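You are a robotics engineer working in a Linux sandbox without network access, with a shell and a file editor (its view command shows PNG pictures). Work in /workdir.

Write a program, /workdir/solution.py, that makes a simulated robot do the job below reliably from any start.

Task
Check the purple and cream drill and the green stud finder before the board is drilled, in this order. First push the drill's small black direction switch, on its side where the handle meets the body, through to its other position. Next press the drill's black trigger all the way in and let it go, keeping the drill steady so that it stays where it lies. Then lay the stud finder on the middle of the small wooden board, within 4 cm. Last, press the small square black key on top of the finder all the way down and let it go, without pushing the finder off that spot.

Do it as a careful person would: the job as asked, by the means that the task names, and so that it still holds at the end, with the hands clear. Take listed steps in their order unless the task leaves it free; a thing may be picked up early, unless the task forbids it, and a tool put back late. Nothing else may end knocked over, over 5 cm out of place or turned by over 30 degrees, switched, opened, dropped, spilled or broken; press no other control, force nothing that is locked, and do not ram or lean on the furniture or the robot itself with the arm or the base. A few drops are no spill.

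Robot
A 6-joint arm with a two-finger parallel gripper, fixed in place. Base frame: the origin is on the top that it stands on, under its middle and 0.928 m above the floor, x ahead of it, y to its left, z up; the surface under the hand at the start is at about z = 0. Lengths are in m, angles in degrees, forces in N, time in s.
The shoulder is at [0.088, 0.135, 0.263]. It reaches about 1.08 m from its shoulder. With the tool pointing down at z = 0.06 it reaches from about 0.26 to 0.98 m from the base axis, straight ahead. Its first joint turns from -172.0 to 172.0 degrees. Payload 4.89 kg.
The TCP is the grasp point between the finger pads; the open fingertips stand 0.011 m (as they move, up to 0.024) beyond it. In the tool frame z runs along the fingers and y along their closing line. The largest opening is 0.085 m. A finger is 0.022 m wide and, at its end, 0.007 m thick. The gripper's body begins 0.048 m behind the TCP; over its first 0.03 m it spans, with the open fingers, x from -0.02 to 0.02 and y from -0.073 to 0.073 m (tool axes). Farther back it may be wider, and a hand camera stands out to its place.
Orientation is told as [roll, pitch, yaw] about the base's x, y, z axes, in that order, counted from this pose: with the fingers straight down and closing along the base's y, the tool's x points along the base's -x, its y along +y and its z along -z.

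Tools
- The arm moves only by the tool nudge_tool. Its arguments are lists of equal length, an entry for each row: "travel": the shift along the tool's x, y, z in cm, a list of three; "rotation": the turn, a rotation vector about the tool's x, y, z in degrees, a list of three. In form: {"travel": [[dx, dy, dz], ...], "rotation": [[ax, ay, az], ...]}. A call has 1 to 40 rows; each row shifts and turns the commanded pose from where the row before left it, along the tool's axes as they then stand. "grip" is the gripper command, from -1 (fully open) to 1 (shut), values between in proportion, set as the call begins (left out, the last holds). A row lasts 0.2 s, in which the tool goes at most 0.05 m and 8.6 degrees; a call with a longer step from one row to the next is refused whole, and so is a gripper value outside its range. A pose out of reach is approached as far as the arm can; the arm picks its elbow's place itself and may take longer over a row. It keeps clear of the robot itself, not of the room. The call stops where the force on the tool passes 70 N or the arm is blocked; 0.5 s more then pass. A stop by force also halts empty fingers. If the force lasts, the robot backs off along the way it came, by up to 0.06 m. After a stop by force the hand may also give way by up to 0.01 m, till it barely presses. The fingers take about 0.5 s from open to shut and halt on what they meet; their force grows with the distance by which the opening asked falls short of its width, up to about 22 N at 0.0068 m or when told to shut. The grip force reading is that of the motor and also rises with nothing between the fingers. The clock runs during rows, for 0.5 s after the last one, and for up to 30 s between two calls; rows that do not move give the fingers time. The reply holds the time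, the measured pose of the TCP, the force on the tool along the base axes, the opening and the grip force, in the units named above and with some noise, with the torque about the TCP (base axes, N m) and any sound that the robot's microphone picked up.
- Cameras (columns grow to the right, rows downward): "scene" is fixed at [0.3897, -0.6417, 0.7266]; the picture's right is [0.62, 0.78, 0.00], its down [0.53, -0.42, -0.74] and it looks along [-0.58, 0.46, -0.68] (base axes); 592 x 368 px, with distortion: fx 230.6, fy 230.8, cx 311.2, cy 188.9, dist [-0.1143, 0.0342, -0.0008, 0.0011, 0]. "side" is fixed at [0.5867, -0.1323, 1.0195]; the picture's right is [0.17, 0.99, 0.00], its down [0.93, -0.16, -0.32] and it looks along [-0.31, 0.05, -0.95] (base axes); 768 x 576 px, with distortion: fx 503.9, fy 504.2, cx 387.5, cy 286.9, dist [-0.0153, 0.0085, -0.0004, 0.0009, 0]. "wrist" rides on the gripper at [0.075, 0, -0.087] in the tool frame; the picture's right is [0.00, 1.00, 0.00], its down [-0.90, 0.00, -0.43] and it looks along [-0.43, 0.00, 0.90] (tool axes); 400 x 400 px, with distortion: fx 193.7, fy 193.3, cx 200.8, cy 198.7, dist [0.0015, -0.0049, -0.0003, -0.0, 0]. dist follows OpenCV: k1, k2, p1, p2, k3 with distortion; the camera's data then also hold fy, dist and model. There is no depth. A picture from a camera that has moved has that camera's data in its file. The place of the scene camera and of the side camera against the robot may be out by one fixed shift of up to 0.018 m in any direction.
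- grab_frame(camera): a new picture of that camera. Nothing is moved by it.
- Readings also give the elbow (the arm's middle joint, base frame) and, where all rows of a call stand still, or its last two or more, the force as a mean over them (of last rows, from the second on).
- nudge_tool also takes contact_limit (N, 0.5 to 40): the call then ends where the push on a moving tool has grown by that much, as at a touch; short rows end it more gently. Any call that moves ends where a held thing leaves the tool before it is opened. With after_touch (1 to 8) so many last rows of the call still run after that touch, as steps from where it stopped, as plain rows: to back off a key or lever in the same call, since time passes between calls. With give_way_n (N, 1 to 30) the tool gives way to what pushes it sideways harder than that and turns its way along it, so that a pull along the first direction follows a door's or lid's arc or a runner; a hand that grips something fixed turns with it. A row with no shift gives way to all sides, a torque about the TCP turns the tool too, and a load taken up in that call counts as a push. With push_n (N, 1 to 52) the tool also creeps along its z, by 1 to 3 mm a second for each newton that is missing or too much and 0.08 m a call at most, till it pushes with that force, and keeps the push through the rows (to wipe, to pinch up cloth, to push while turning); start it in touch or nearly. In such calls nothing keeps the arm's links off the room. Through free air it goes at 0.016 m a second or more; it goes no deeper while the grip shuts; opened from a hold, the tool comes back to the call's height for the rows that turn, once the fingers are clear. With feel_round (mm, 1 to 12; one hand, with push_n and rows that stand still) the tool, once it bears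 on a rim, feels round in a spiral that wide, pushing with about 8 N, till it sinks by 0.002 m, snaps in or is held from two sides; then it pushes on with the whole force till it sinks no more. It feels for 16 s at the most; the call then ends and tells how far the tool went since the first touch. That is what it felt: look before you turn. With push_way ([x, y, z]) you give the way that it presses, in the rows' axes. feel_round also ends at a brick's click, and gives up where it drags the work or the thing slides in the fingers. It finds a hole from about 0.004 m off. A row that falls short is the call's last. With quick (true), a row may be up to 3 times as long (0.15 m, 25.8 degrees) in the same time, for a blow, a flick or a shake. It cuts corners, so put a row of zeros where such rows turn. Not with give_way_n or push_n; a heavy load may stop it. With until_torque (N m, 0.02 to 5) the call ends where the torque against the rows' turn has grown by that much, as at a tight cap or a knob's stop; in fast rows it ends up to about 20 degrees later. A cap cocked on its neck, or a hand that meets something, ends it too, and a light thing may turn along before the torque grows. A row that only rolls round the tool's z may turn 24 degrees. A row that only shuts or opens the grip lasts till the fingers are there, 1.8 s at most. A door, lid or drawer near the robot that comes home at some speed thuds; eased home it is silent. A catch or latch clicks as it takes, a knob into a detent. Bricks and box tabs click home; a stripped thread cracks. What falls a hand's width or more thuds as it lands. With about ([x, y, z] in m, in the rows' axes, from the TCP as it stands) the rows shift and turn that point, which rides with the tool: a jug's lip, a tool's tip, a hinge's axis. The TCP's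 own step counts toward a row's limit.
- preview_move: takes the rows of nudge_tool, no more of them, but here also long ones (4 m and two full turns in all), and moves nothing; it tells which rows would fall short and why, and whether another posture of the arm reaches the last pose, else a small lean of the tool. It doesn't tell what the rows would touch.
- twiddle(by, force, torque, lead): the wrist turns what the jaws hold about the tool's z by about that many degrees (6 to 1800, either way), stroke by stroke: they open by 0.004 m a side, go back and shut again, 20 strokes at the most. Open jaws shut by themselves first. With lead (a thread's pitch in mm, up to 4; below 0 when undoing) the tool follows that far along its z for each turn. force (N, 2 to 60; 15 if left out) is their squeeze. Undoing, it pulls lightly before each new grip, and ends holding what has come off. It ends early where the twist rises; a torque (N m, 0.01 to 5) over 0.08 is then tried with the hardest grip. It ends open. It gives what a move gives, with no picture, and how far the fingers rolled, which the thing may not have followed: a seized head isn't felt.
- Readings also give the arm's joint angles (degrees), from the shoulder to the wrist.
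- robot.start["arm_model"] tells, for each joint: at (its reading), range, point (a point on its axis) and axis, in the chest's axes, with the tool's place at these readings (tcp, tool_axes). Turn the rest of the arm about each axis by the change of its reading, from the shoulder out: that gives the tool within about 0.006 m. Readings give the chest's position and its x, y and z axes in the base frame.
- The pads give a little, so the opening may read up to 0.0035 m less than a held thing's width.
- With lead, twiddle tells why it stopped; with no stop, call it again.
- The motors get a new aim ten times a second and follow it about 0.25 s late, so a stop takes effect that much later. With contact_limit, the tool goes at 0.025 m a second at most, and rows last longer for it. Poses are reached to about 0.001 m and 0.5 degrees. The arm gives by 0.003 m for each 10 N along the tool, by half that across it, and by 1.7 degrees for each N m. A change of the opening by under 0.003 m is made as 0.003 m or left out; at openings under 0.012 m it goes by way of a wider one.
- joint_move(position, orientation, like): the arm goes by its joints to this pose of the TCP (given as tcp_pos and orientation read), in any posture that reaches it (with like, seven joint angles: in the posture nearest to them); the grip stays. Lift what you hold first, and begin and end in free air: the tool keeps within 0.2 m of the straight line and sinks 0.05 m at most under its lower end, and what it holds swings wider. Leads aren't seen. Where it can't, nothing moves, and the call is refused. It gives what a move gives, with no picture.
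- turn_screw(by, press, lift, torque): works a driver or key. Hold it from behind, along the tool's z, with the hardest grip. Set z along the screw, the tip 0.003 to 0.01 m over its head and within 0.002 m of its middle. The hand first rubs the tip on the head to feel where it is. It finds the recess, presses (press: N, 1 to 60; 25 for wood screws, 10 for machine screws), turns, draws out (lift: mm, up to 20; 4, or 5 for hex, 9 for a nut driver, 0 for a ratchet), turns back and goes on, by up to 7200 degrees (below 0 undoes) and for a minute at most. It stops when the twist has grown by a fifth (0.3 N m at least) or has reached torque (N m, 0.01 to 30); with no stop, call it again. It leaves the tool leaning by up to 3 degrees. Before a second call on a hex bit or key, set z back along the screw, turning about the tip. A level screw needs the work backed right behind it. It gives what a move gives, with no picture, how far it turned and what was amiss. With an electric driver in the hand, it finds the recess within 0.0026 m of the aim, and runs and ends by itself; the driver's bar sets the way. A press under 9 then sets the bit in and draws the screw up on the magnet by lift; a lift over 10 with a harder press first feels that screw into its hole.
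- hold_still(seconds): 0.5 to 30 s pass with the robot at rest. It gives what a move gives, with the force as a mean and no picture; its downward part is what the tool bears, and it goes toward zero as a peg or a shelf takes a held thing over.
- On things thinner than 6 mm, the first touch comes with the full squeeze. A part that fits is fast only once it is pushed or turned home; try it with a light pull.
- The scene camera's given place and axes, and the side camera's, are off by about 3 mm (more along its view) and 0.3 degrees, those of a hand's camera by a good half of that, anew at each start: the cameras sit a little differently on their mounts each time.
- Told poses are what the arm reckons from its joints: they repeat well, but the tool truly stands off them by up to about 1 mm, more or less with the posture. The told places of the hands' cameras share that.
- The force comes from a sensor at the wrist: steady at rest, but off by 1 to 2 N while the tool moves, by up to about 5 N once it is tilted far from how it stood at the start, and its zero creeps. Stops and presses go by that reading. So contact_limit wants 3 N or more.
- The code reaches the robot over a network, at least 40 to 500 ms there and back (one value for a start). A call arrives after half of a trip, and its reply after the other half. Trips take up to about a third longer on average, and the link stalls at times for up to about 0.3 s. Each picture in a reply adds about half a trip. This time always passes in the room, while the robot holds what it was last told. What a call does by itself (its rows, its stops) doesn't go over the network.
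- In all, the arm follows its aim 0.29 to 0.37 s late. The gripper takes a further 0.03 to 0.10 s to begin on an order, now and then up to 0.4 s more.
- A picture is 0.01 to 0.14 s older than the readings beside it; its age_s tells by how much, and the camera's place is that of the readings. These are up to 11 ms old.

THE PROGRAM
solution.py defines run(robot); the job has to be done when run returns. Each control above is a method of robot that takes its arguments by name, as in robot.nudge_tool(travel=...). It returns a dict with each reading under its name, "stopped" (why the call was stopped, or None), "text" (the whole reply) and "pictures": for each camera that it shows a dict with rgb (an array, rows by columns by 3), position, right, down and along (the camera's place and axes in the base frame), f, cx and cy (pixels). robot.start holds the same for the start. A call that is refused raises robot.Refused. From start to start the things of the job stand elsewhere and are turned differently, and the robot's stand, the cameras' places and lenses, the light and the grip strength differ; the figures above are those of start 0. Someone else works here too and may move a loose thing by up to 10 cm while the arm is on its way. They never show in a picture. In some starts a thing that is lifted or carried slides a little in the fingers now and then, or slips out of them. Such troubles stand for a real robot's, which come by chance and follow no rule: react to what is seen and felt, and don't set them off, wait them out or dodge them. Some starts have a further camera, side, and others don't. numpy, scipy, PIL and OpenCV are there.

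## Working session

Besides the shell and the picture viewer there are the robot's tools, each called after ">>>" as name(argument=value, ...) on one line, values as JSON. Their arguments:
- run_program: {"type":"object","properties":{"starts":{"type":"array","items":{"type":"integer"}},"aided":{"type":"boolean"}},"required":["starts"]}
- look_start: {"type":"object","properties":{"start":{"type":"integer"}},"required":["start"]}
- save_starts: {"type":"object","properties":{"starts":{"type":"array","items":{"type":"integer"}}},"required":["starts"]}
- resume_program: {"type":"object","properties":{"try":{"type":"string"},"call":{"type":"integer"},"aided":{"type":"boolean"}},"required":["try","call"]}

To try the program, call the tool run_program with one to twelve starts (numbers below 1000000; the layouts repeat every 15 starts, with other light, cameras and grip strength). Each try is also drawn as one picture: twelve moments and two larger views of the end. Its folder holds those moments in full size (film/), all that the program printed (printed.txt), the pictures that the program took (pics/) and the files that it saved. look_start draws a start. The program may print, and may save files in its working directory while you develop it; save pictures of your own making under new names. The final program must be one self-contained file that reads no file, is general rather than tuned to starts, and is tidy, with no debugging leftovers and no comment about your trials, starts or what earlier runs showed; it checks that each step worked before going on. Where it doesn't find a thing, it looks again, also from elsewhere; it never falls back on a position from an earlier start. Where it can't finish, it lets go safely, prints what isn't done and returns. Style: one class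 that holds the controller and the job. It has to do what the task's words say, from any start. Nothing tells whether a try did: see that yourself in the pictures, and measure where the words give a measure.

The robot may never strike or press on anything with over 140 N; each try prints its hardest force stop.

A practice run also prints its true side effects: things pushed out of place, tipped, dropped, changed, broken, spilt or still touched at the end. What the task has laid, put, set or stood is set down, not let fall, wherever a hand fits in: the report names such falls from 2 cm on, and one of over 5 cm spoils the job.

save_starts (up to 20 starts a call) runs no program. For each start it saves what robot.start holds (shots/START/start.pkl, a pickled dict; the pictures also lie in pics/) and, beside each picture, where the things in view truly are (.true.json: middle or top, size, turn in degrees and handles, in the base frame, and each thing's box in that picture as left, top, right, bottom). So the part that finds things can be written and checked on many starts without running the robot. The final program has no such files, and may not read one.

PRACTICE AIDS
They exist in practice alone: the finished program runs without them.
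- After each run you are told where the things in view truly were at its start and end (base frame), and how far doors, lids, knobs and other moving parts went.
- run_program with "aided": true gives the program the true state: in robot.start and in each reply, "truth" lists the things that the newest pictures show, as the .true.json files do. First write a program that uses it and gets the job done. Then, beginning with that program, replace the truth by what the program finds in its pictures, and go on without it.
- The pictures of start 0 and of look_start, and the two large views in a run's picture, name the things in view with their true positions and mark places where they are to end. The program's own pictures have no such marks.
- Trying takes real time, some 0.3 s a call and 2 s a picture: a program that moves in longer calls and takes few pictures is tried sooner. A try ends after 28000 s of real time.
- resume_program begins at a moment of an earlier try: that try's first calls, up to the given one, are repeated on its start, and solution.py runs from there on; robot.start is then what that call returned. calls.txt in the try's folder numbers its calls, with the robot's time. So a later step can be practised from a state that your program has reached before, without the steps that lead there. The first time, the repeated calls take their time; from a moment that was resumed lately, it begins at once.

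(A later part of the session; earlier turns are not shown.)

View /workdir/runs/022_start300/film.png

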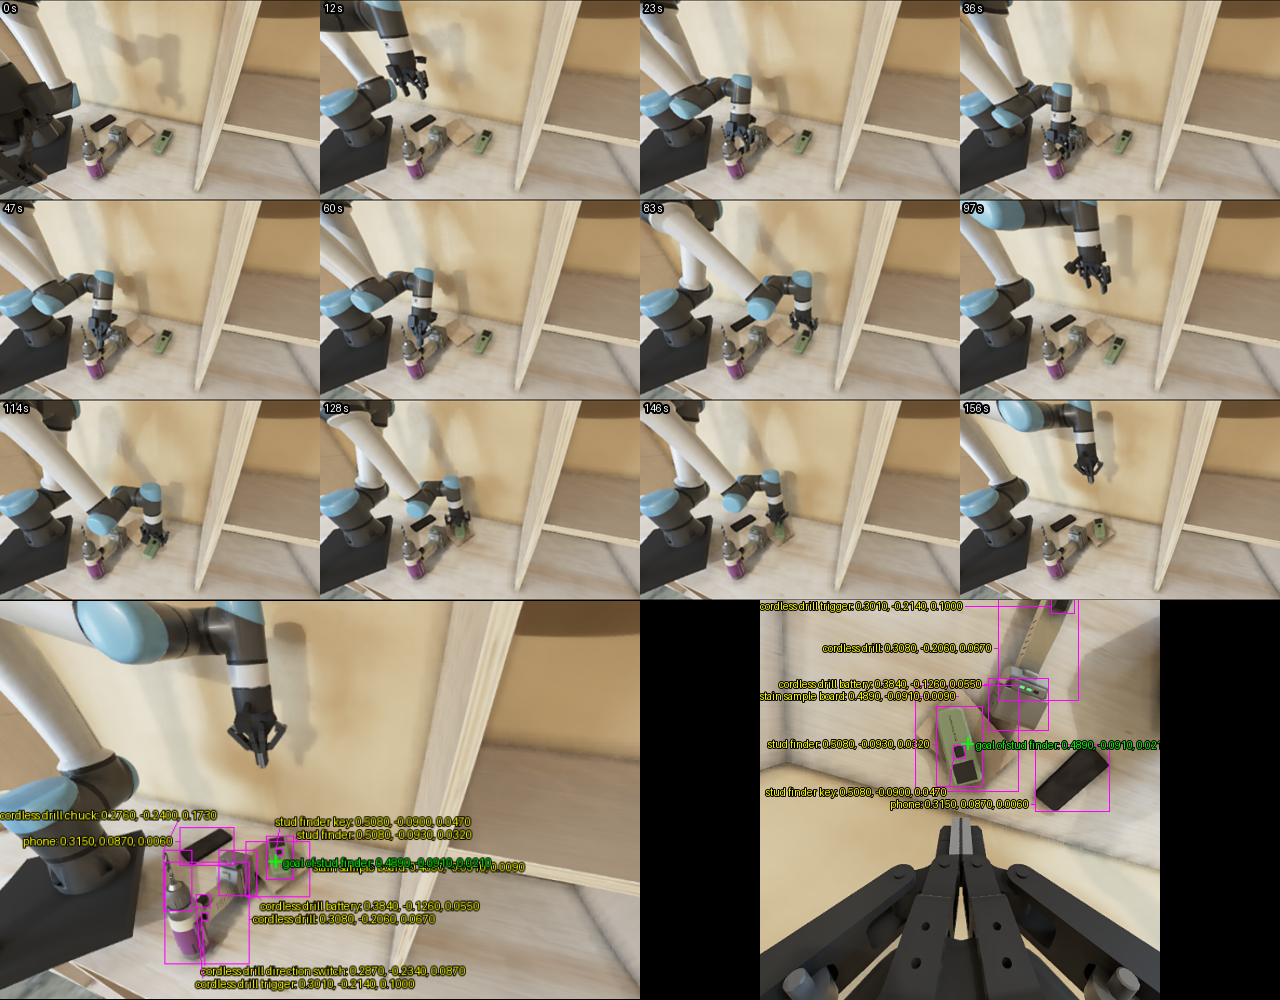

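>>> run_program(starts=[4515,4516,4517,4518,4519,4520,4521,4522])

```text
start 4515: the program ran to its end; ended at 150 s after 90 calls; force stops 0; side effects: none; picture: runs/024_start4515/film.png
truly, at the start (base frame, m): cordless drill direction switch middle [0.281, -0.228, 0.087], slid to 0.004 (shut -0.004, open 0.004); cordless drill trigger middle [0.301, -0.213, 0.1], slid to -0.0 (shut 0.0, open 0.008); stud finder middle [0.593, -0.227, 0.014], turned 40.0 degrees; stain sample board middle [0.489, -0.091, 0.009], turned 109.0 degrees; stud finder key middle [0.595, -0.226, 0.029], slid to -0.0 (shut 0.0, open 0.003); cordless drill chuck middle [0.276, -0.24, 0.173], turned to -0.0 degrees (shut 0.0, open 360.0); cordless drill middle [0.308, -0.205, 0.067], turned 137.0 degrees; cordless drill battery middle [0.384, -0.126, 0.055], turned 137.0 degrees
truly, at the end (base frame, m): cordless drill direction switch middle [0.287, -0.234, 0.087], slid to -0.004 (shut -0.004, open 0.004); cordless drill trigger middle [0.301, -0.213, 0.1], slid to -0.0 (shut 0.0, open 0.008); stud finder middle [0.508, -0.092, 0.032], turned -27.0 degrees; stain sample board middle [0.489, -0.091, 0.009], turned 109.0 degrees; stud finder key middle [0.511, -0.093, 0.047], slid to -0.0 (shut 0.0, open 0.003); cordless drill battery middle [0.384, -0.126, 0.055], turned 137.0 degrees; cordless drill chuck middle [0.276, -0.24, 0.173], turned to -19024.7 degrees (shut 0.0, open 360.0); cordless drill middle [0.308, -0.206, 0.067], turned 137.0 degrees; phone side key middle [0.354, 0.062, 0.007], slid to -0.0 (shut 0.0, open 0.001); phone middle [0.315, 0.087, 0.006], turned -65.0 degrees
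truly, parts that move: cordless drill direction switch slides from -4 (shut) to 4 (open) mm: 4 at the start, -4 to 4 on the way, -4 at the end; cordless drill trigger slides from 0 (shut) to 8 (open) mm: -0 at the start, -0 to 8 on the way, -0 at the end; stud finder key slides from 0 (shut) to 3 (open) mm: -0 at the start, -0 to 3 on the way, -0 at the end; cordless drill chuck turns from 0 (shut) to 360 (open) degrees: -0 at the start, -19024.7 to -0 on the way, -19024.7 at the end; phone side key slides from 0 (shut) to 1 (open) mm: -0 at the start, -0 to -0 on the way, -0 at the end
All four steps are done.

start 4516: the program ran to its end; ended at 133 s after 91 calls; force stops 0; side effects: none; picture: runs/024_start4516/film.png
truly, at the start (base frame, m): cordless drill direction switch middle [0.281, -0.229, 0.087], slid to 0.004 (shut -0.004, open 0.004); cordless drill trigger middle [0.301, -0.213, 0.1], slid to -0.0 (shut 0.0, open 0.008); stud finder middle [0.53, -0.405, 0.014], turned 63.0 degrees; stain sample board middle [0.685, -0.257, 0.009], turned 61.0 degrees; stud finder key middle [0.531, -0.402, 0.029], slid to -0.0 (shut 0.0, open 0.003); cordless drill chuck middle [0.276, -0.24, 0.173], turned to -0.0 degrees (shut 0.0, open 360.0); cordless drill middle [0.308, -0.206, 0.067], turned 137.0 degrees; cordless drill battery middle [0.384, -0.126, 0.055], turned 137.0 degrees
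truly, at the end (base frame, m): cordless drill direction switch middle [0.287, -0.234, 0.087], slid to -0.004 (shut -0.004, open 0.004); cordless drill trigger middle [0.301, -0.214, 0.1], slid to -0.0 (shut 0.0, open 0.008); stud finder middle [0.673, -0.257, 0.032], turned 122.0 degrees; stain sample board middle [0.685, -0.257, 0.009], turned 62.0 degrees; stud finder key middle [0.671, -0.255, 0.047], slid to -0.0 (shut 0.0, open 0.003); cordless drill battery middle [0.384, -0.126, 0.055], turned 137.0 degrees; cordless drill chuck middle [0.276, -0.24, 0.173], turned to -15515.1 degrees (shut 0.0, open 360.0)
truly, parts that move: cordless drill direction switch slides from -4 (shut) to 4 (open) mm: 4 at the start, -4 to 4 on the way, -4 at the end; cordless drill trigger slides from 0 (shut) to 8 (open) mm: -0 at the start, -0 to 8 on the way, -0 at the end; stud finder key slides from 0 (shut) to 3 (open) mm: -0 at the start, -0 to 3 on the way, -0 at the end; cordless drill chuck turns from 0 (shut) to 360 (open) degrees: -0 at the start, -15515.1 to -0 on the way, -15515.1 at the end; phone side key slides from 0 (shut) to 1 (open) mm: -0 at the start, -0 to -0 on the way, -0 at the end
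All four steps are done.

start 4517: the program ran to its end; ended at 160 s after 89 calls; force stops 0; side effects: none; picture: runs/024_start4517/film.png
truly, at the start (base frame, m): cordless drill direction switch middle [0.281, -0.228, 0.087], slid to 0.004 (shut -0.004, open 0.004); cordless drill trigger middle [0.301, -0.213, 0.1], slid to -0.0 (shut 0.0, open 0.008); stud finder middle [0.46, -0.515, 0.014], turned -30.0 degrees; stain sample board middle [0.621, -0.309, 0.009], turned 161.0 degrees; stud finder key middle [0.462, -0.516, 0.029], slid to -0.0 (shut 0.0, open 0.003); cordless drill chuck middle [0.276, -0.24, 0.173], turned to -0.0 degrees (shut 0.0, open 360.0); cordless drill battery middle [0.384, -0.126, 0.055], turned 137.0 degrees; cordless drill middle [0.308, -0.205, 0.067], turned 137.0 degrees
truly, at the end (base frame, m): cordless drill direction switch middle [0.287, -0.234, 0.087], slid to -0.004 (shut -0.004, open 0.004); cordless drill trigger middle [0.301, -0.213, 0.1], slid to -0.0 (shut 0.0, open 0.008); stud finder middle [0.619, -0.311, 0.032], turned 11.0 degrees; stain sample board middle [0.621, -0.309, 0.009], turned 161.0 degrees; stud finder key middle [0.622, -0.31, 0.047], slid to -0.0 (shut 0.0, open 0.003); cordless drill chuck middle [0.276, -0.24, 0.173], turned to -19789.4 degrees (shut 0.0, open 360.0); cordless drill battery middle [0.384, -0.126, 0.055], turned 137.0 degrees; cordless drill middle [0.308, -0.206, 0.067], turned 137.0 degrees
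truly, parts that move: cordless drill direction switch slides from -4 (shut) to 4 (open) mm: 4 at the start, -4 to 4 on the way, -4 at the end; cordless drill trigger slides from 0 (shut) to 8 (open) mm: -0 at the start, -0 to 8 on the way, -0 at the end; stud finder key slides from 0 (shut) to 3 (open) mm: -0 at the start, -0 to 3 on the way, -0 at the end; cordless drill chuck turns from 0 (shut) to 360 (open) degrees: -0 at the start, -19789.4 to -0 on the way, -19789.4 at the end
All four steps are done.

start 4518: the program ran to its end; ended at 163 s after 93 calls; force stops 0; side effects: none; picture: runs/024_start4518/film.png
truly, at the start (base frame, m): cordless drill trigger middle [0.301, -0.213, 0.1], slid to -0.0 (shut 0.0, open 0.008); stud finder middle [0.441, -0.452, 0.014], turned -86.0 degrees; stain sample board middle [0.678, -0.236, 0.009], turned -15.0 degrees; stud finder key middle [0.441, -0.455, 0.029], slid to -0.0 (shut 0.0, open 0.003); cordless drill chuck middle [0.276, -0.24, 0.173], turned to -0.0 degrees (shut 0.0, open 360.0); cordless drill battery middle [0.384, -0.126, 0.055], turned 137.0 degrees; cordless drill middle [0.308, -0.205, 0.067], turned 137.0 degrees
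truly, at the end (base frame, m): cordless drill trigger middle [0.301, -0.213, 0.1], slid to -0.0 (shut 0.0, open 0.008); stud finder middle [0.676, -0.237, 0.032], turned 15.0 degrees; stain sample board middle [0.678, -0.236, 0.009], turned -15.0 degrees; stud finder key middle [0.679, -0.236, 0.047], slid to -0.0 (shut 0.0, open 0.003); cordless drill battery middle [0.384, -0.126, 0.055], turned 137.0 degrees; cordless drill chuck middle [0.276, -0.24, 0.173], turned to -21682.2 degrees (shut 0.0, open 360.0)
truly, parts that move: cordless drill trigger slides from 0 (shut) to 8 (open) mm: -0 at the start, -0 to 8 on the way, -0 at the end; stud finder key slides from 0 (shut) to 3 (open) mm: -0 at the start, -0 to 3 on the way, -0 at the end; cordless drill chuck turns from 0 (shut) to 360 (open) degrees: -0 at the start, -21682.2 to -0 on the way, -21682.2 at the end; cordless drill direction switch slides from -4 (shut) to 4 (open) mm: 4 at the start, -4 to 4 on the way, -4 at the end; phone side key slides from 0 (shut) to 1 (open) mm: -0 at the start, -0 to -0 on the way, -0 at the end
All four steps are done.

start 4519: the program ran to its end; ended at 147 s after 93 calls; force stops 0; side effects: none; picture: runs/024_start4519/film.png
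truly, at the start (base frame, m): cordless drill direction switch middle [0.281, -0.229, 0.087], slid to 0.004 (shut -0.004, open 0.004); cordless drill trigger middle [0.301, -0.213, 0.1], slid to -0.0 (shut 0.0, open 0.008); stud finder middle [0.443, -0.529, 0.014], turned 148.0 degrees; stain sample board middle [0.664, -0.279, 0.009], turned 70.0 degrees; stud finder key middle [0.44, -0.527, 0.029], slid to -0.0 (shut 0.0, open 0.003); cordless drill chuck middle [0.276, -0.24, 0.173], turned to -0.0 degrees (shut 0.0, open 360.0); cordless drill middle [0.308, -0.206, 0.067], turned 137.0 degrees
truly, at the end (base frame, m): cordless drill direction switch middle [0.287, -0.234, 0.087], slid to -0.004 (shut -0.004, open 0.004); cordless drill trigger middle [0.301, -0.214, 0.1], slid to -0.0 (shut 0.0, open 0.008); stud finder middle [0.653, -0.28, 0.032], turned -171.0 degrees; stain sample board middle [0.664, -0.279, 0.009], turned 70.0 degrees; stud finder key middle [0.65, -0.281, 0.047], slid to -0.0 (shut 0.0, open 0.003); cordless drill chuck middle [0.276, -0.24, 0.173], turned to -19030.0 degrees (shut 0.0, open 360.0); cordless drill battery middle [0.384, -0.126, 0.055], turned 137.0 degrees
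truly, parts that move: cordless drill direction switch slides from -4 (shut) to 4 (open) mm: 4 at the start, -4 to 4 on the way, -4 at the end; cordless drill trigger slides from 0 (shut) to 8 (open) mm: -0 at the start, -0 to 8 on the way, -0 at the end; stud finder key slides from 0 (shut) to 3 (open) mm: -0 at the start, -0 to 3 on the way, -0 at the end; cordless drill chuck turns from 0 (shut) to 360 (open) degrees: -0 at the start, -19030 to -0 on the way, -19030 at the end; phone side key slides from 0 (shut) to 1 (open) mm: -0 at the start, -0 to -0 on the way, -0 at the end
All four steps are done.

start 4520: the program ran to its end; ended at 149 s after 95 calls; force stops 0; side effects: none; picture: runs/024_start4520/film.png
truly, at the start (base frame, m): cordless drill direction switch middle [0.281, -0.229, 0.087], slid to 0.004 (shut -0.004, open 0.004); cordless drill trigger middle [0.301, -0.213, 0.1], slid to -0.0 (shut 0.0, open 0.008); stud finder middle [0.503, -0.477, 0.014], turned 129.0 degrees; stain sample board middle [0.462, -0.298, 0.009], turned 41.0 degrees; stud finder key middle [0.502, -0.474, 0.029], slid to -0.0 (shut 0.0, open 0.003); cordless drill chuck middle [0.276, -0.24, 0.173], turned to -0.0 degrees (shut 0.0, open 360.0); cordless drill middle [0.308, -0.206, 0.067], turned 137.0 degrees
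truly, at the end (base frame, m): cordless drill direction switch middle [0.287, -0.234, 0.087], slid to -0.004 (shut -0.004, open 0.004); cordless drill trigger middle [0.301, -0.214, 0.1], slid to -0.0 (shut 0.0, open 0.008); stud finder middle [0.468, -0.304, 0.032], turned -94.0 degrees; stain sample board middle [0.462, -0.298, 0.009], turned 41.0 degrees; stud finder key middle [0.467, -0.307, 0.047], slid to -0.0 (shut 0.0, open 0.003); cordless drill chuck middle [0.276, -0.24, 0.173], turned to -21181.5 degrees (shut 0.0, open 360.0); cordless drill middle [0.308, -0.206, 0.067], turned 137.0 degrees; cordless drill battery middle [0.384, -0.126, 0.055], turned 137.0 degrees
truly, parts that move: cordless drill direction switch slides from -4 (shut) to 4 (open) mm: 4 at the start, -4 to 4 on the way, -4 at the end; cordless drill trigger slides from 0 (shut) to 8 (open) mm: -0 at the start, -0 to 8 on the way, -0 at the end; stud finder key slides from 0 (shut) to 3 (open) mm: -0 at the start, -0 to 3 on the way, -0 at the end; cordless drill chuck turns from 0 (shut) to 360 (open) degrees: -0 at the start, -21181.5 to -0 on the way, -21181.5 at the end
All four steps are done.

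start 4521: the program ran to its end; ended at 133 s after 92 calls; force stops 0; side effects: none; picture: runs/024_start4521/film.png
truly, at the start (base frame, m): cordless drill direction switch middle [0.281, -0.228, 0.087], slid to 0.004 (shut -0.004, open 0.004); cordless drill trigger middle [0.301, -0.213, 0.1], slid to -0.0 (shut 0.0, open 0.008); stud finder middle [0.488, -0.293, 0.014], turned 131.0 degrees; stain sample board middle [0.726, -0.27, 0.009], turned -140.0 degrees; stud finder key middle [0.486, -0.29, 0.029], slid to -0.0 (shut 0.0, open 0.003); cordless drill chuck middle [0.276, -0.24, 0.173], turned to -0.0 degrees (shut 0.0, open 360.0); cordless drill battery middle [0.384, -0.126, 0.055], turned 137.0 degrees
truly, at the end (base frame, m): cordless drill direction switch middle [0.287, -0.234, 0.087], slid to -0.004 (shut -0.004, open 0.004); cordless drill trigger middle [0.301, -0.214, 0.1], slid to -0.0 (shut 0.0, open 0.008); stud finder middle [0.717, -0.262, 0.032], turned 175.0 degrees; stain sample board middle [0.726, -0.27, 0.009], turned -140.0 degrees; stud finder key middle [0.714, -0.262, 0.047], slid to -0.0 (shut 0.0, open 0.003)
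truly, parts that move: cordless drill direction switch slides from -4 (shut) to 4 (open) mm: 4 at the start, -4 to 4 on the way, -4 at the end; cordless drill trigger slides from 0 (shut) to 8 (open) mm: -0 at the start, -0 to 8 on the way, -0 at the end; stud finder key slides from 0 (shut) to 3 (open) mm: -0 at the start, -0 to 3 on the way, -0 at the end; cordless drill chuck turns from 0 (shut) to 360 (open) degrees: -0 at the start, -19680.6 to -0 on the way, -19680.6 at the end; phone side key slides from 0 (shut) to 1 (open) mm: -0 at the start, -0 to -0 on the way, -0 at the end
All four steps are done.

start 4522: the program ran to its end; ended at 147 s after 89 calls; force stops 0; side effects: none; picture: runs/024_start4522/film.png
truly, at the start (base frame, m): cordless drill trigger middle [0.301, -0.213, 0.1], slid to -0.0 (shut 0.0, open 0.008); stud finder middle [0.433, -0.532, 0.014], turned -46.0 degrees; stain sample board middle [0.516, -0.308, 0.009], turned 157.0 degrees; stud finder key middle [0.435, -0.534, 0.029], slid to -0.0 (shut 0.0, open 0.003); cordless drill battery middle [0.384, -0.126, 0.055], turned 137.0 degrees; cordless drill chuck middle [0.276, -0.24, 0.173], turned to -0.0 degrees (shut 0.0, open 360.0); cordless drill middle [0.308, -0.206, 0.067], turned 137.0 degrees
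truly, at the end (base frame, m): cordless drill direction switch middle [0.287, -0.234, 0.087], slid to -0.004 (shut -0.004, open 0.004); cordless drill trigger middle [0.301, -0.214, 0.1], slid to -0.0 (shut 0.0, open 0.008); stud finder middle [0.516, -0.311, 0.032], turned -68.0 degrees; stain sample board middle [0.516, -0.308, 0.009], turned 157.0 degrees; stud finder key middle [0.518, -0.314, 0.047], slid to -0.0 (shut 0.0, open 0.003); cordless drill chuck middle [0.276, -0.24, 0.173], turned to -17581.3 degrees (shut 0.0, open 360.0); cordless drill middle [0.308, -0.206, 0.067], turned 137.0 degrees; cordless drill battery middle [0.384, -0.126, 0.055], turned 137.0 degrees
truly, parts that move: cordless drill trigger slides from 0 (shut) to 8 (open) mm: -0 at the start, -0 to 8 on the way, -0 at the end; stud finder key slides from 0 (shut) to 3 (open) mm: -0 at the start, -0 to 3 on the way, -0 at the end; cordless drill chuck turns from 0 (shut) to 360 (open) degrees: -0 at the start, -17581.3 to -0 on the way, -17581.3 at the end; cordless drill direction switch slides from -4 (shut) to 4 (open) mm: 4 at the start, -4 to 4 on the way, -4 at the end
All four steps are done.
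```

>>> run_program(starts=[4523,4524,4525,4526,4527,4528,4529])

```text
start 4523: the program ran to its end; ended at 202 s after 106 calls; force stops 0; side effects: none; picture: runs/025_start4523/film.png
truly, at the start (base frame, m): cordless drill direction switch middle [0.281, -0.228, 0.087], slid to 0.004 (shut -0.004, open 0.004); cordless drill trigger middle [0.301, -0.213, 0.1], slid to -0.0 (shut 0.0, open 0.008); stud finder middle [0.393, -0.442, 0.014], turned 73.0 degrees; stain sample board middle [0.574, -0.142, 0.009], turned 13.0 degrees; stud finder key middle [0.393, -0.439, 0.029], slid to -0.0 (shut 0.0, open 0.003); cordless drill chuck middle [0.276, -0.24, 0.173], turned to -0.0 degrees (shut 0.0, open 360.0); cordless drill battery middle [0.384, -0.126, 0.055], turned 137.0 degrees; cordless drill middle [0.308, -0.205, 0.067], turned 137.0 degrees
truly, at the end (base frame, m): cordless drill direction switch middle [0.287, -0.234, 0.087], slid to -0.004 (shut -0.004, open 0.004); cordless drill trigger middle [0.301, -0.213, 0.1], slid to -0.0 (shut 0.0, open 0.008); stud finder middle [0.573, -0.141, 0.032], turned 133.0 degrees; stain sample board middle [0.574, -0.142, 0.009], turned 13.0 degrees; stud finder key middle [0.57, -0.139, 0.047], slid to -0.0 (shut 0.0, open 0.003); cordless drill battery middle [0.384, -0.126, 0.055], turned 137.0 degrees; cordless drill chuck middle [0.276, -0.24, 0.173], turned to -24681.4 degrees (shut 0.0, open 360.0); cordless drill middle [0.308, -0.206, 0.067], turned 137.0 degrees
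truly, parts that move: cordless drill direction switch slides from -4 (shut) to 4 (open) mm: 4 at the start, -4 to 4 on the way, -4 at the end; cordless drill trigger slides from 0 (shut) to 8 (open) mm: -0 at the start, -0 to 8 on the way, -0 at the end; stud finder key slides from 0 (shut) to 3 (open) mm: -0 at the start, -0 to 3 on the way, -0 at the end; cordless drill chuck turns from 0 (shut) to 360 (open) degrees: -0 at the start, -24681.4 to -0 on the way, -24681.4 at the end; phone side key slides from 0 (shut) to 1 (open) mm: -0 at the start, -0 to -0 on the way, -0 at the end
Setback while trying to lay the stud finder on the middle of the board: the stud finder has been moved.
All four steps are done.

start 4524: the program ran to its end; ended at 211 s after 115 calls; force stops 0; side effects: none; picture: runs/025_start4524/film.png
truly, at the start (base frame, m): cordless drill direction switch middle [0.281, -0.229, 0.087], slid to 0.004 (shut -0.004, open 0.004); cordless drill trigger middle [0.301, -0.213, 0.1], slid to -0.0 (shut 0.0, open 0.008); stud finder middle [0.338, -0.392, 0.014], turned 53.0 degrees; stain sample board middle [0.528, -0.193, 0.009], turned 49.0 degrees; stud finder key middle [0.34, -0.389, 0.029], slid to -0.0 (shut 0.0, open 0.003); cordless drill chuck middle [0.276, -0.24, 0.173], turned to -0.0 degrees (shut 0.0, open 360.0); cordless drill middle [0.308, -0.206, 0.067], turned 137.0 degrees
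truly, at the end (base frame, m): cordless drill direction switch middle [0.287, -0.234, 0.087], slid to -0.004 (shut -0.004, open 0.004); cordless drill trigger middle [0.301, -0.214, 0.1], slid to -0.0 (shut 0.0, open 0.008); stud finder middle [0.518, -0.186, 0.032], turned -160.0 degrees; stain sample board middle [0.528, -0.193, 0.009], turned 49.0 degrees; stud finder key middle [0.515, -0.187, 0.047], slid to -0.0 (shut 0.0, open 0.003); cordless drill chuck middle [0.276, -0.24, 0.173], turned to -23264.5 degrees (shut 0.0, open 360.0); cordless drill battery middle [0.384, -0.126, 0.055], turned 137.0 degrees; cordless drill middle [0.308, -0.206, 0.067], turned 137.0 degrees; phone side key middle [0.372, 0.079, 0.007], slid to -0.0 (shut 0.0, open 0.001)
truly, parts that move: cordless drill direction switch slides from -4 (shut) to 4 (open) mm: 4 at the start, -4 to 4 on the way, -4 at the end; cordless drill trigger slides from 0 (shut) to 8 (open) mm: -0 at the start, -0 to 8 on the way, -0 at the end; stud finder key slides from 0 (shut) to 3 (open) mm: -0 at the start, -0 to 3 on the way, -0 at the end; cordless drill chuck turns from 0 (shut) to 360 (open) degrees: -0 at the start, -23264.5 to -0 on the way, -23264.5 at the end; phone side key slides from 0 (shut) to 1 (open) mm: -0 at the start, -0 to -0 on the way, -0 at the end
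Setback while trying to lay the stud finder on the middle of the board: the move was stopped: stopped in row 5: the held thing left the tool; the commanded pose is now the measured one.
All four steps are done.

start 4525: the program ran to its end; ended at 167 s after 93 calls; force stops 0; side effects: none; picture: runs/025_start4525/film.png
truly, at the start (base frame, m): cordless drill direction switch middle [0.281, -0.229, 0.087], slid to 0.004 (shut -0.004, open 0.004); cordless drill trigger middle [0.301, -0.213, 0.1], slid to -0.0 (shut 0.0, open 0.008); stud finder middle [0.39, -0.445, 0.014], turned 8.0 degrees; stain sample board middle [0.577, -0.247, 0.009], turned 107.0 degrees; stud finder key middle [0.393, -0.444, 0.029], slid to -0.0 (shut 0.0, open 0.003); cordless drill chuck middle [0.276, -0.24, 0.173], turned to -0.0 degrees (shut 0.0, open 360.0); cordless drill middle [0.308, -0.206, 0.067], turned 137.0 degrees
truly, at the end (base frame, m): cordless drill direction switch middle [0.287, -0.234, 0.087], slid to -0.004 (shut -0.004, open 0.004); cordless drill trigger middle [0.301, -0.214, 0.1], slid to -0.0 (shut 0.0, open 0.008); stud finder middle [0.565, -0.246, 0.032], turned 47.0 degrees; stain sample board middle [0.577, -0.248, 0.009], turned 107.0 degrees; stud finder key middle [0.567, -0.244, 0.047], slid to -0.0 (shut 0.0, open 0.003); cordless drill chuck middle [0.276, -0.24, 0.173], turned to -20376.7 degrees (shut 0.0, open 360.0); cordless drill battery middle [0.384, -0.126, 0.055], turned 137.0 degrees; cordless drill middle [0.308, -0.206, 0.067], turned 137.0 degrees
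truly, parts that move: cordless drill direction switch slides from -4 (shut) to 4 (open) mm: 4 at the start, -4 to 4 on the way, -4 at the end; cordless drill trigger slides from 0 (shut) to 8 (open) mm: -0 at the start, -0 to 8 on the way, -0 at the end; stud finder key slides from 0 (shut) to 3 (open) mm: -0 at the start, -0 to 3 on the way, -0 at the end; cordless drill chuck turns from 0 (shut) to 360 (open) degrees: -0 at the start, -20376.7 to -0 on the way, -20376.7 at the end
All four steps are done.

start 4526: the program ran to its end; ended at 141 s after 98 calls; force stops 0; side effects: none; picture: runs/025_start4526/film.png
truly, at the start (base frame, m): cordless drill direction switch middle [0.281, -0.228, 0.087], slid to 0.004 (shut -0.004, open 0.004); cordless drill trigger middle [0.301, -0.213, 0.1], slid to -0.0 (shut 0.0, open 0.008); stud finder middle [0.422, -0.44, 0.014], turned -41.0 degrees; stain sample board middle [0.484, -0.261, 0.009], turned -99.0 degrees; stud finder key middle [0.424, -0.442, 0.029], slid to -0.0 (shut 0.0, open 0.003); cordless drill chuck middle [0.276, -0.24, 0.173], turned to -0.0 degrees (shut 0.0, open 360.0); cordless drill middle [0.308, -0.205, 0.067], turned 137.0 degrees
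truly, at the end (base frame, m): cordless drill direction switch middle [0.287, -0.234, 0.087], slid to -0.004 (shut -0.004, open 0.004); cordless drill trigger middle [0.301, -0.213, 0.1], slid to -0.0 (shut 0.0, open 0.008); stud finder middle [0.471, -0.258, 0.032], turned 81.0 degrees; stain sample board middle [0.485, -0.261, 0.009], turned -99.0 degrees; stud finder key middle [0.472, -0.255, 0.047], slid to -0.0 (shut 0.0, open 0.003); cordless drill chuck middle [0.276, -0.24, 0.173], turned to -20498.7 degrees (shut 0.0, open 360.0); cordless drill battery middle [0.384, -0.126, 0.055], turned 137.0 degrees; cordless drill middle [0.308, -0.206, 0.067], turned 137.0 degrees
truly, parts that move: cordless drill direction switch slides from -4 (shut) to 4 (open) mm: 4 at the start, -4 to 4 on the way, -4 at the end; cordless drill trigger slides from 0 (shut) to 8 (open) mm: -0 at the start, -0 to 8 on the way, -0 at the end; stud finder key slides from 0 (shut) to 3 (open) mm: -0 at the start, -0 to 3 on the way, -0 at the end; cordless drill chuck turns from 0 (shut) to 360 (open) degrees: -0 at the start, -20498.7 to -0 on the way, -20498.7 at the end; phone side key slides from 0 (shut) to 1 (open) mm: -0 at the start, -0 to -0 on the way, -0 at the end
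All four steps are done.

start 4527: the program ran to its end; ended at 152 s after 96 calls; force stops 0; side effects: none; picture: runs/025_start4527/film.png
truly, at the start (base frame, m): cordless drill direction switch middle [0.281, -0.229, 0.087], slid to 0.004 (shut -0.004, open 0.004); cordless drill trigger middle [0.301, -0.213, 0.1], slid to -0.0 (shut 0.0, open 0.008); stud finder middle [0.367, -0.435, 0.014], turned 44.0 degrees; stain sample board middle [0.538, -0.308, 0.009], turned -164.0 degrees; stud finder key middle [0.369, -0.433, 0.029], slid to -0.0 (shut 0.0, open 0.003); cordless drill chuck middle [0.276, -0.24, 0.173], turned to -0.0 degrees (shut 0.0, open 360.0); cordless drill middle [0.308, -0.206, 0.067], turned 137.0 degrees
truly, at the end (base frame, m): cordless drill direction switch middle [0.287, -0.234, 0.087], slid to -0.004 (shut -0.004, open 0.004); cordless drill trigger middle [0.301, -0.214, 0.1], slid to -0.0 (shut 0.0, open 0.008); stud finder middle [0.536, -0.309, 0.032], turned 166.0 degrees; stain sample board middle [0.538, -0.308, 0.009], turned -164.0 degrees; stud finder key middle [0.533, -0.308, 0.047], slid to -0.0 (shut 0.0, open 0.003); cordless drill chuck middle [0.276, -0.24, 0.173], turned to -17492.6 degrees (shut 0.0, open 360.0); cordless drill battery middle [0.384, -0.126, 0.055], turned 137.0 degrees; cordless drill middle [0.308, -0.206, 0.067], turned 137.0 degrees
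truly, parts that move: cordless drill direction switch slides from -4 (shut) to 4 (open) mm: 4 at the start, -4 to 4 on the way, -4 at the end; cordless drill trigger slides from 0 (shut) to 8 (open) mm: -0 at the start, -0 to 8 on the way, -0 at the end; stud finder key slides from 0 (shut) to 3 (open) mm: -0 at the start, -0 to 3 on the way, -0 at the end; cordless drill chuck turns from 0 (shut) to 360 (open) degrees: -0 at the start, -17492.6 to -0 on the way, -17492.6 at the end
All four steps are done.

start 4528: the program ran to its end; ended at 140 s after 95 calls; force stops 0; side effects: none; picture: runs/025_start4528/film.png
truly, at the start (base frame, m): cordless drill direction switch middle [0.281, -0.228, 0.087], slid to 0.004 (shut -0.004, open 0.004); cordless drill trigger middle [0.301, -0.213, 0.1], slid to -0.0 (shut 0.0, open 0.008); stud finder middle [0.453, -0.504, 0.014], turned 8.0 degrees; stain sample board middle [0.477, -0.23, 0.009], turned 40.0 degrees; stud finder key middle [0.456, -0.504, 0.029], slid to -0.0 (shut 0.0, open 0.003); cordless drill chuck middle [0.276, -0.24, 0.173], turned to -0.0 degrees (shut 0.0, open 360.0); cordless drill middle [0.308, -0.205, 0.067], turned 137.0 degrees
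truly, at the end (base frame, m): cordless drill direction switch middle [0.287, -0.234, 0.087], slid to -0.004 (shut -0.004, open 0.004); cordless drill trigger middle [0.301, -0.213, 0.1], slid to -0.0 (shut 0.0, open 0.008); stud finder middle [0.473, -0.232, 0.032], turned 100.0 degrees; stain sample board middle [0.477, -0.23, 0.009], turned 40.0 degrees; stud finder key middle [0.473, -0.229, 0.047], slid to -0.0 (shut 0.0, open 0.003); cordless drill chuck middle [0.276, -0.24, 0.173], turned to -19427.1 degrees (shut 0.0, open 360.0); cordless drill battery middle [0.384, -0.126, 0.055], turned 137.0 degrees; cordless drill middle [0.308, -0.206, 0.067], turned 137.0 degrees
truly, parts that move: cordless drill direction switch slides from -4 (shut) to 4 (open) mm: 4 at the start, -4 to 4 on the way, -4 at the end; cordless drill trigger slides from 0 (shut) to 8 (open) mm: -0 at the start, -0 to 8 on the way, -0 at the end; stud finder key slides from 0 (shut) to 3 (open) mm: -0 at the start, -0 to 3 on the way, -0 at the end; cordless drill chuck turns from 0 (shut) to 360 (open) degrees: -0 at the start, -19427.1 to -0 on the way, -19427.1 at the end; phone side key slides from 0 (shut) to 1 (open) mm: -0 at the start, -0 to -0 on the way, -0 at the end
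All four steps are done.

start 4529: the program ran to its end; ended at 149 s after 92 calls; force stops 0; side effects: none; picture: runs/025_start4529/film.png
truly, at the start (base frame, m): cordless drill direction switch middle [0.281, -0.228, 0.087], slid to 0.004 (shut -0.004, open 0.004); cordless drill trigger middle [0.301, -0.213, 0.1], slid to -0.0 (shut 0.0, open 0.008); stud finder middle [0.559, -0.365, 0.014], turned 144.0 degrees; stain sample board middle [0.687, -0.195, 0.009], turned 116.0 degrees; stud finder key middle [0.557, -0.364, 0.029], slid to -0.0 (shut 0.0, open 0.003); cordless drill battery middle [0.384, -0.126, 0.055], turned 137.0 degrees; phone middle [0.344, 0.116, 0.006], turned -65.0 degrees; cordless drill chuck middle [0.276, -0.24, 0.173], turned to -0.0 degrees (shut 0.0, open 360.0); cordless drill middle [0.308, -0.205, 0.067], turned 137.0 degrees
truly, at the end (base frame, m): cordless drill direction switch middle [0.287, -0.234, 0.087], slid to -0.004 (shut -0.004, open 0.004); cordless drill trigger middle [0.301, -0.213, 0.1], slid to -0.0 (shut 0.0, open 0.008); stud finder middle [0.679, -0.2, 0.032], turned 161.0 degrees; stain sample board middle [0.687, -0.195, 0.009], turned 116.0 degrees; stud finder key middle [0.676, -0.2, 0.047], slid to -0.0 (shut 0.0, open 0.003); cordless drill battery middle [0.384, -0.126, 0.055], turned 137.0 degrees; cordless drill chuck middle [0.276, -0.24, 0.173], turned to -17572.8 degrees (shut 0.0, open 360.0)
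truly, parts that move: cordless drill direction switch slides from -4 (shut) to 4 (open) mm: 4 at the start, -4 to 4 on the way, -4 at the end; cordless drill trigger slides from 0 (shut) to 8 (open) mm: -0 at the start, -0 to 8 on the way, -0 at the end; stud finder key slides from 0 (shut) to 3 (open) mm: -0 at the start, -0 to 3 on the way, -0 at the end; cordless drill chuck turns from 0 (shut) to 360 (open) degrees: -0 at the start, -17572.8 to -0 on the way, -17572.8 at the end; phone side key slides from 0 (shut) to 1 (open) mm: -0 at the start, -0 to -0 on the way, -0 at the end
All four steps are done.
```

View /workdir/runs/025_start4524/film.png

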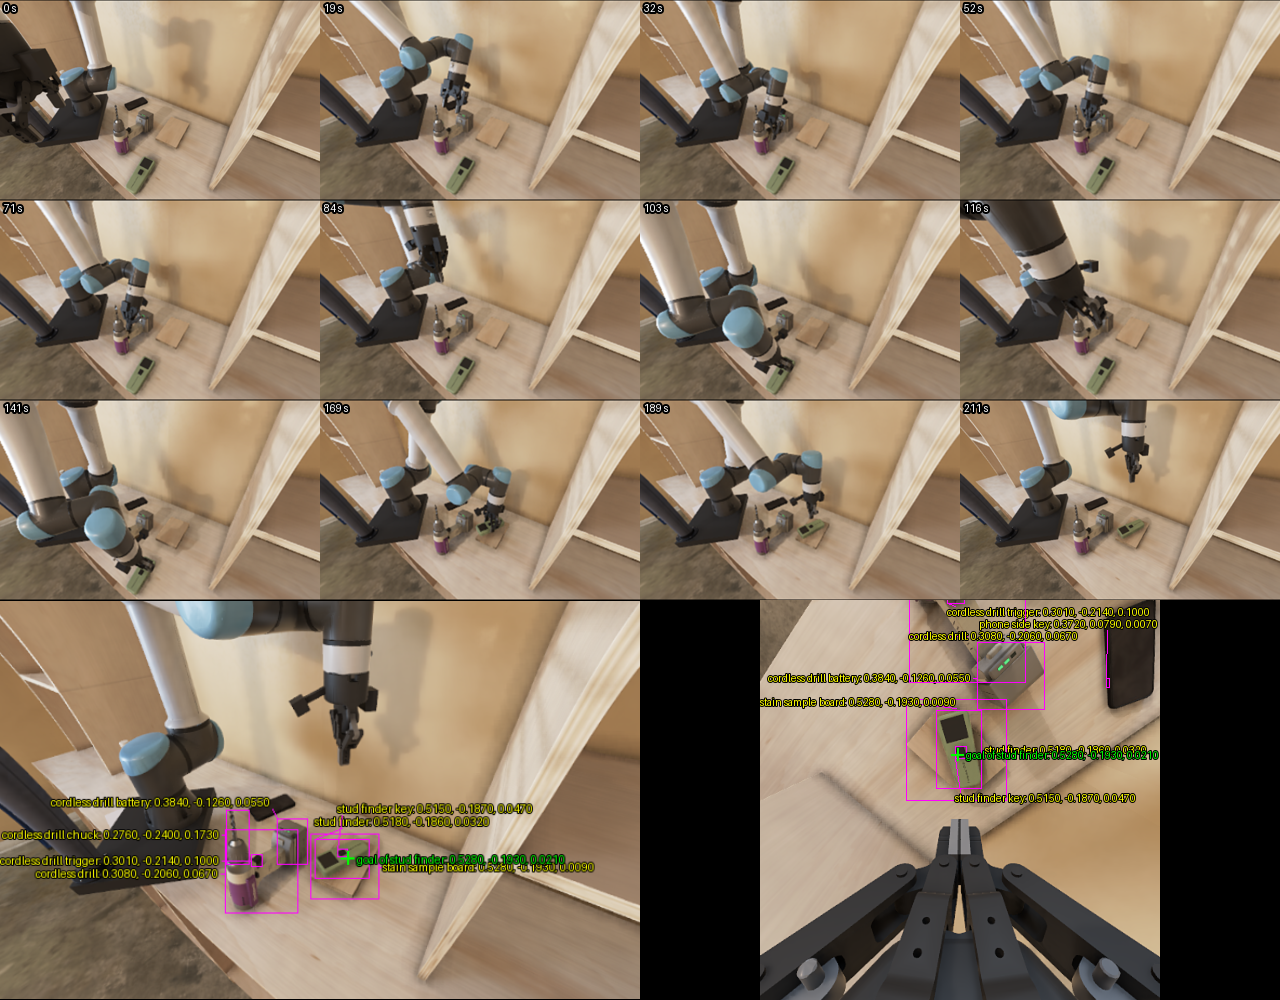

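```bash
cd /workdir; md5sum solution.py runs/025_start4529/solution.py runs/022_start300/solution.py; grep -c "has been moved" runs/02[2-5]_*/printed.txt | grep -v ":0"; echo; grep -c "left the tool" runs/02[2-5]_*/printed.txt | grep -v ":0"; echo; cat runs/02[2-5]_*/printed.txt | sort | uniq -c; python3 - <<'EOF'
import ast,re
s=open('solution.py').read(); t=ast.parse(s)
names=[n.name for n in ast.walk(t) if isinstance(n,ast.FunctionDef)]+[x.id for n in t.body if isinstance(n,ast.Assign) for x in ast.walk(n.targets[0]) if isinstance(x,ast.Name)]
print('unused:',[n for n in names if len(re.findall(r'\b'+n+r'\b',s))<2])
print('classes:',[n.name for n in t.body if isinstance(n,ast.ClassDef)])
EOF
```

```text
e148809cee70b5cce3377991ec156ac2  solution.py
e148809cee70b5cce3377991ec156ac2  runs/025_start4529/solution.py
e148809cee70b5cce3377991ec156ac2  runs/022_start300/solution.py
runs/022_start300/printed.txt:1
runs/022_start307/printed.txt:1
runs/023_start314/printed.txt:1
runs/025_start4523/printed.txt:1

runs/023_start308/printed.txt:1
runs/025_start4524/printed.txt:1

     30 All four steps are done.
      2 Setback while trying to lay the stud finder on the middle of the board: the move was stopped: stopped in row 5: the held thing left the tool; the commanded pose is now the measured one.
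      4 Setback while trying to lay the stud finder on the middle of the board: the stud finder has been moved.
unused: ['__init__']
classes: ['DrillCheck']
```

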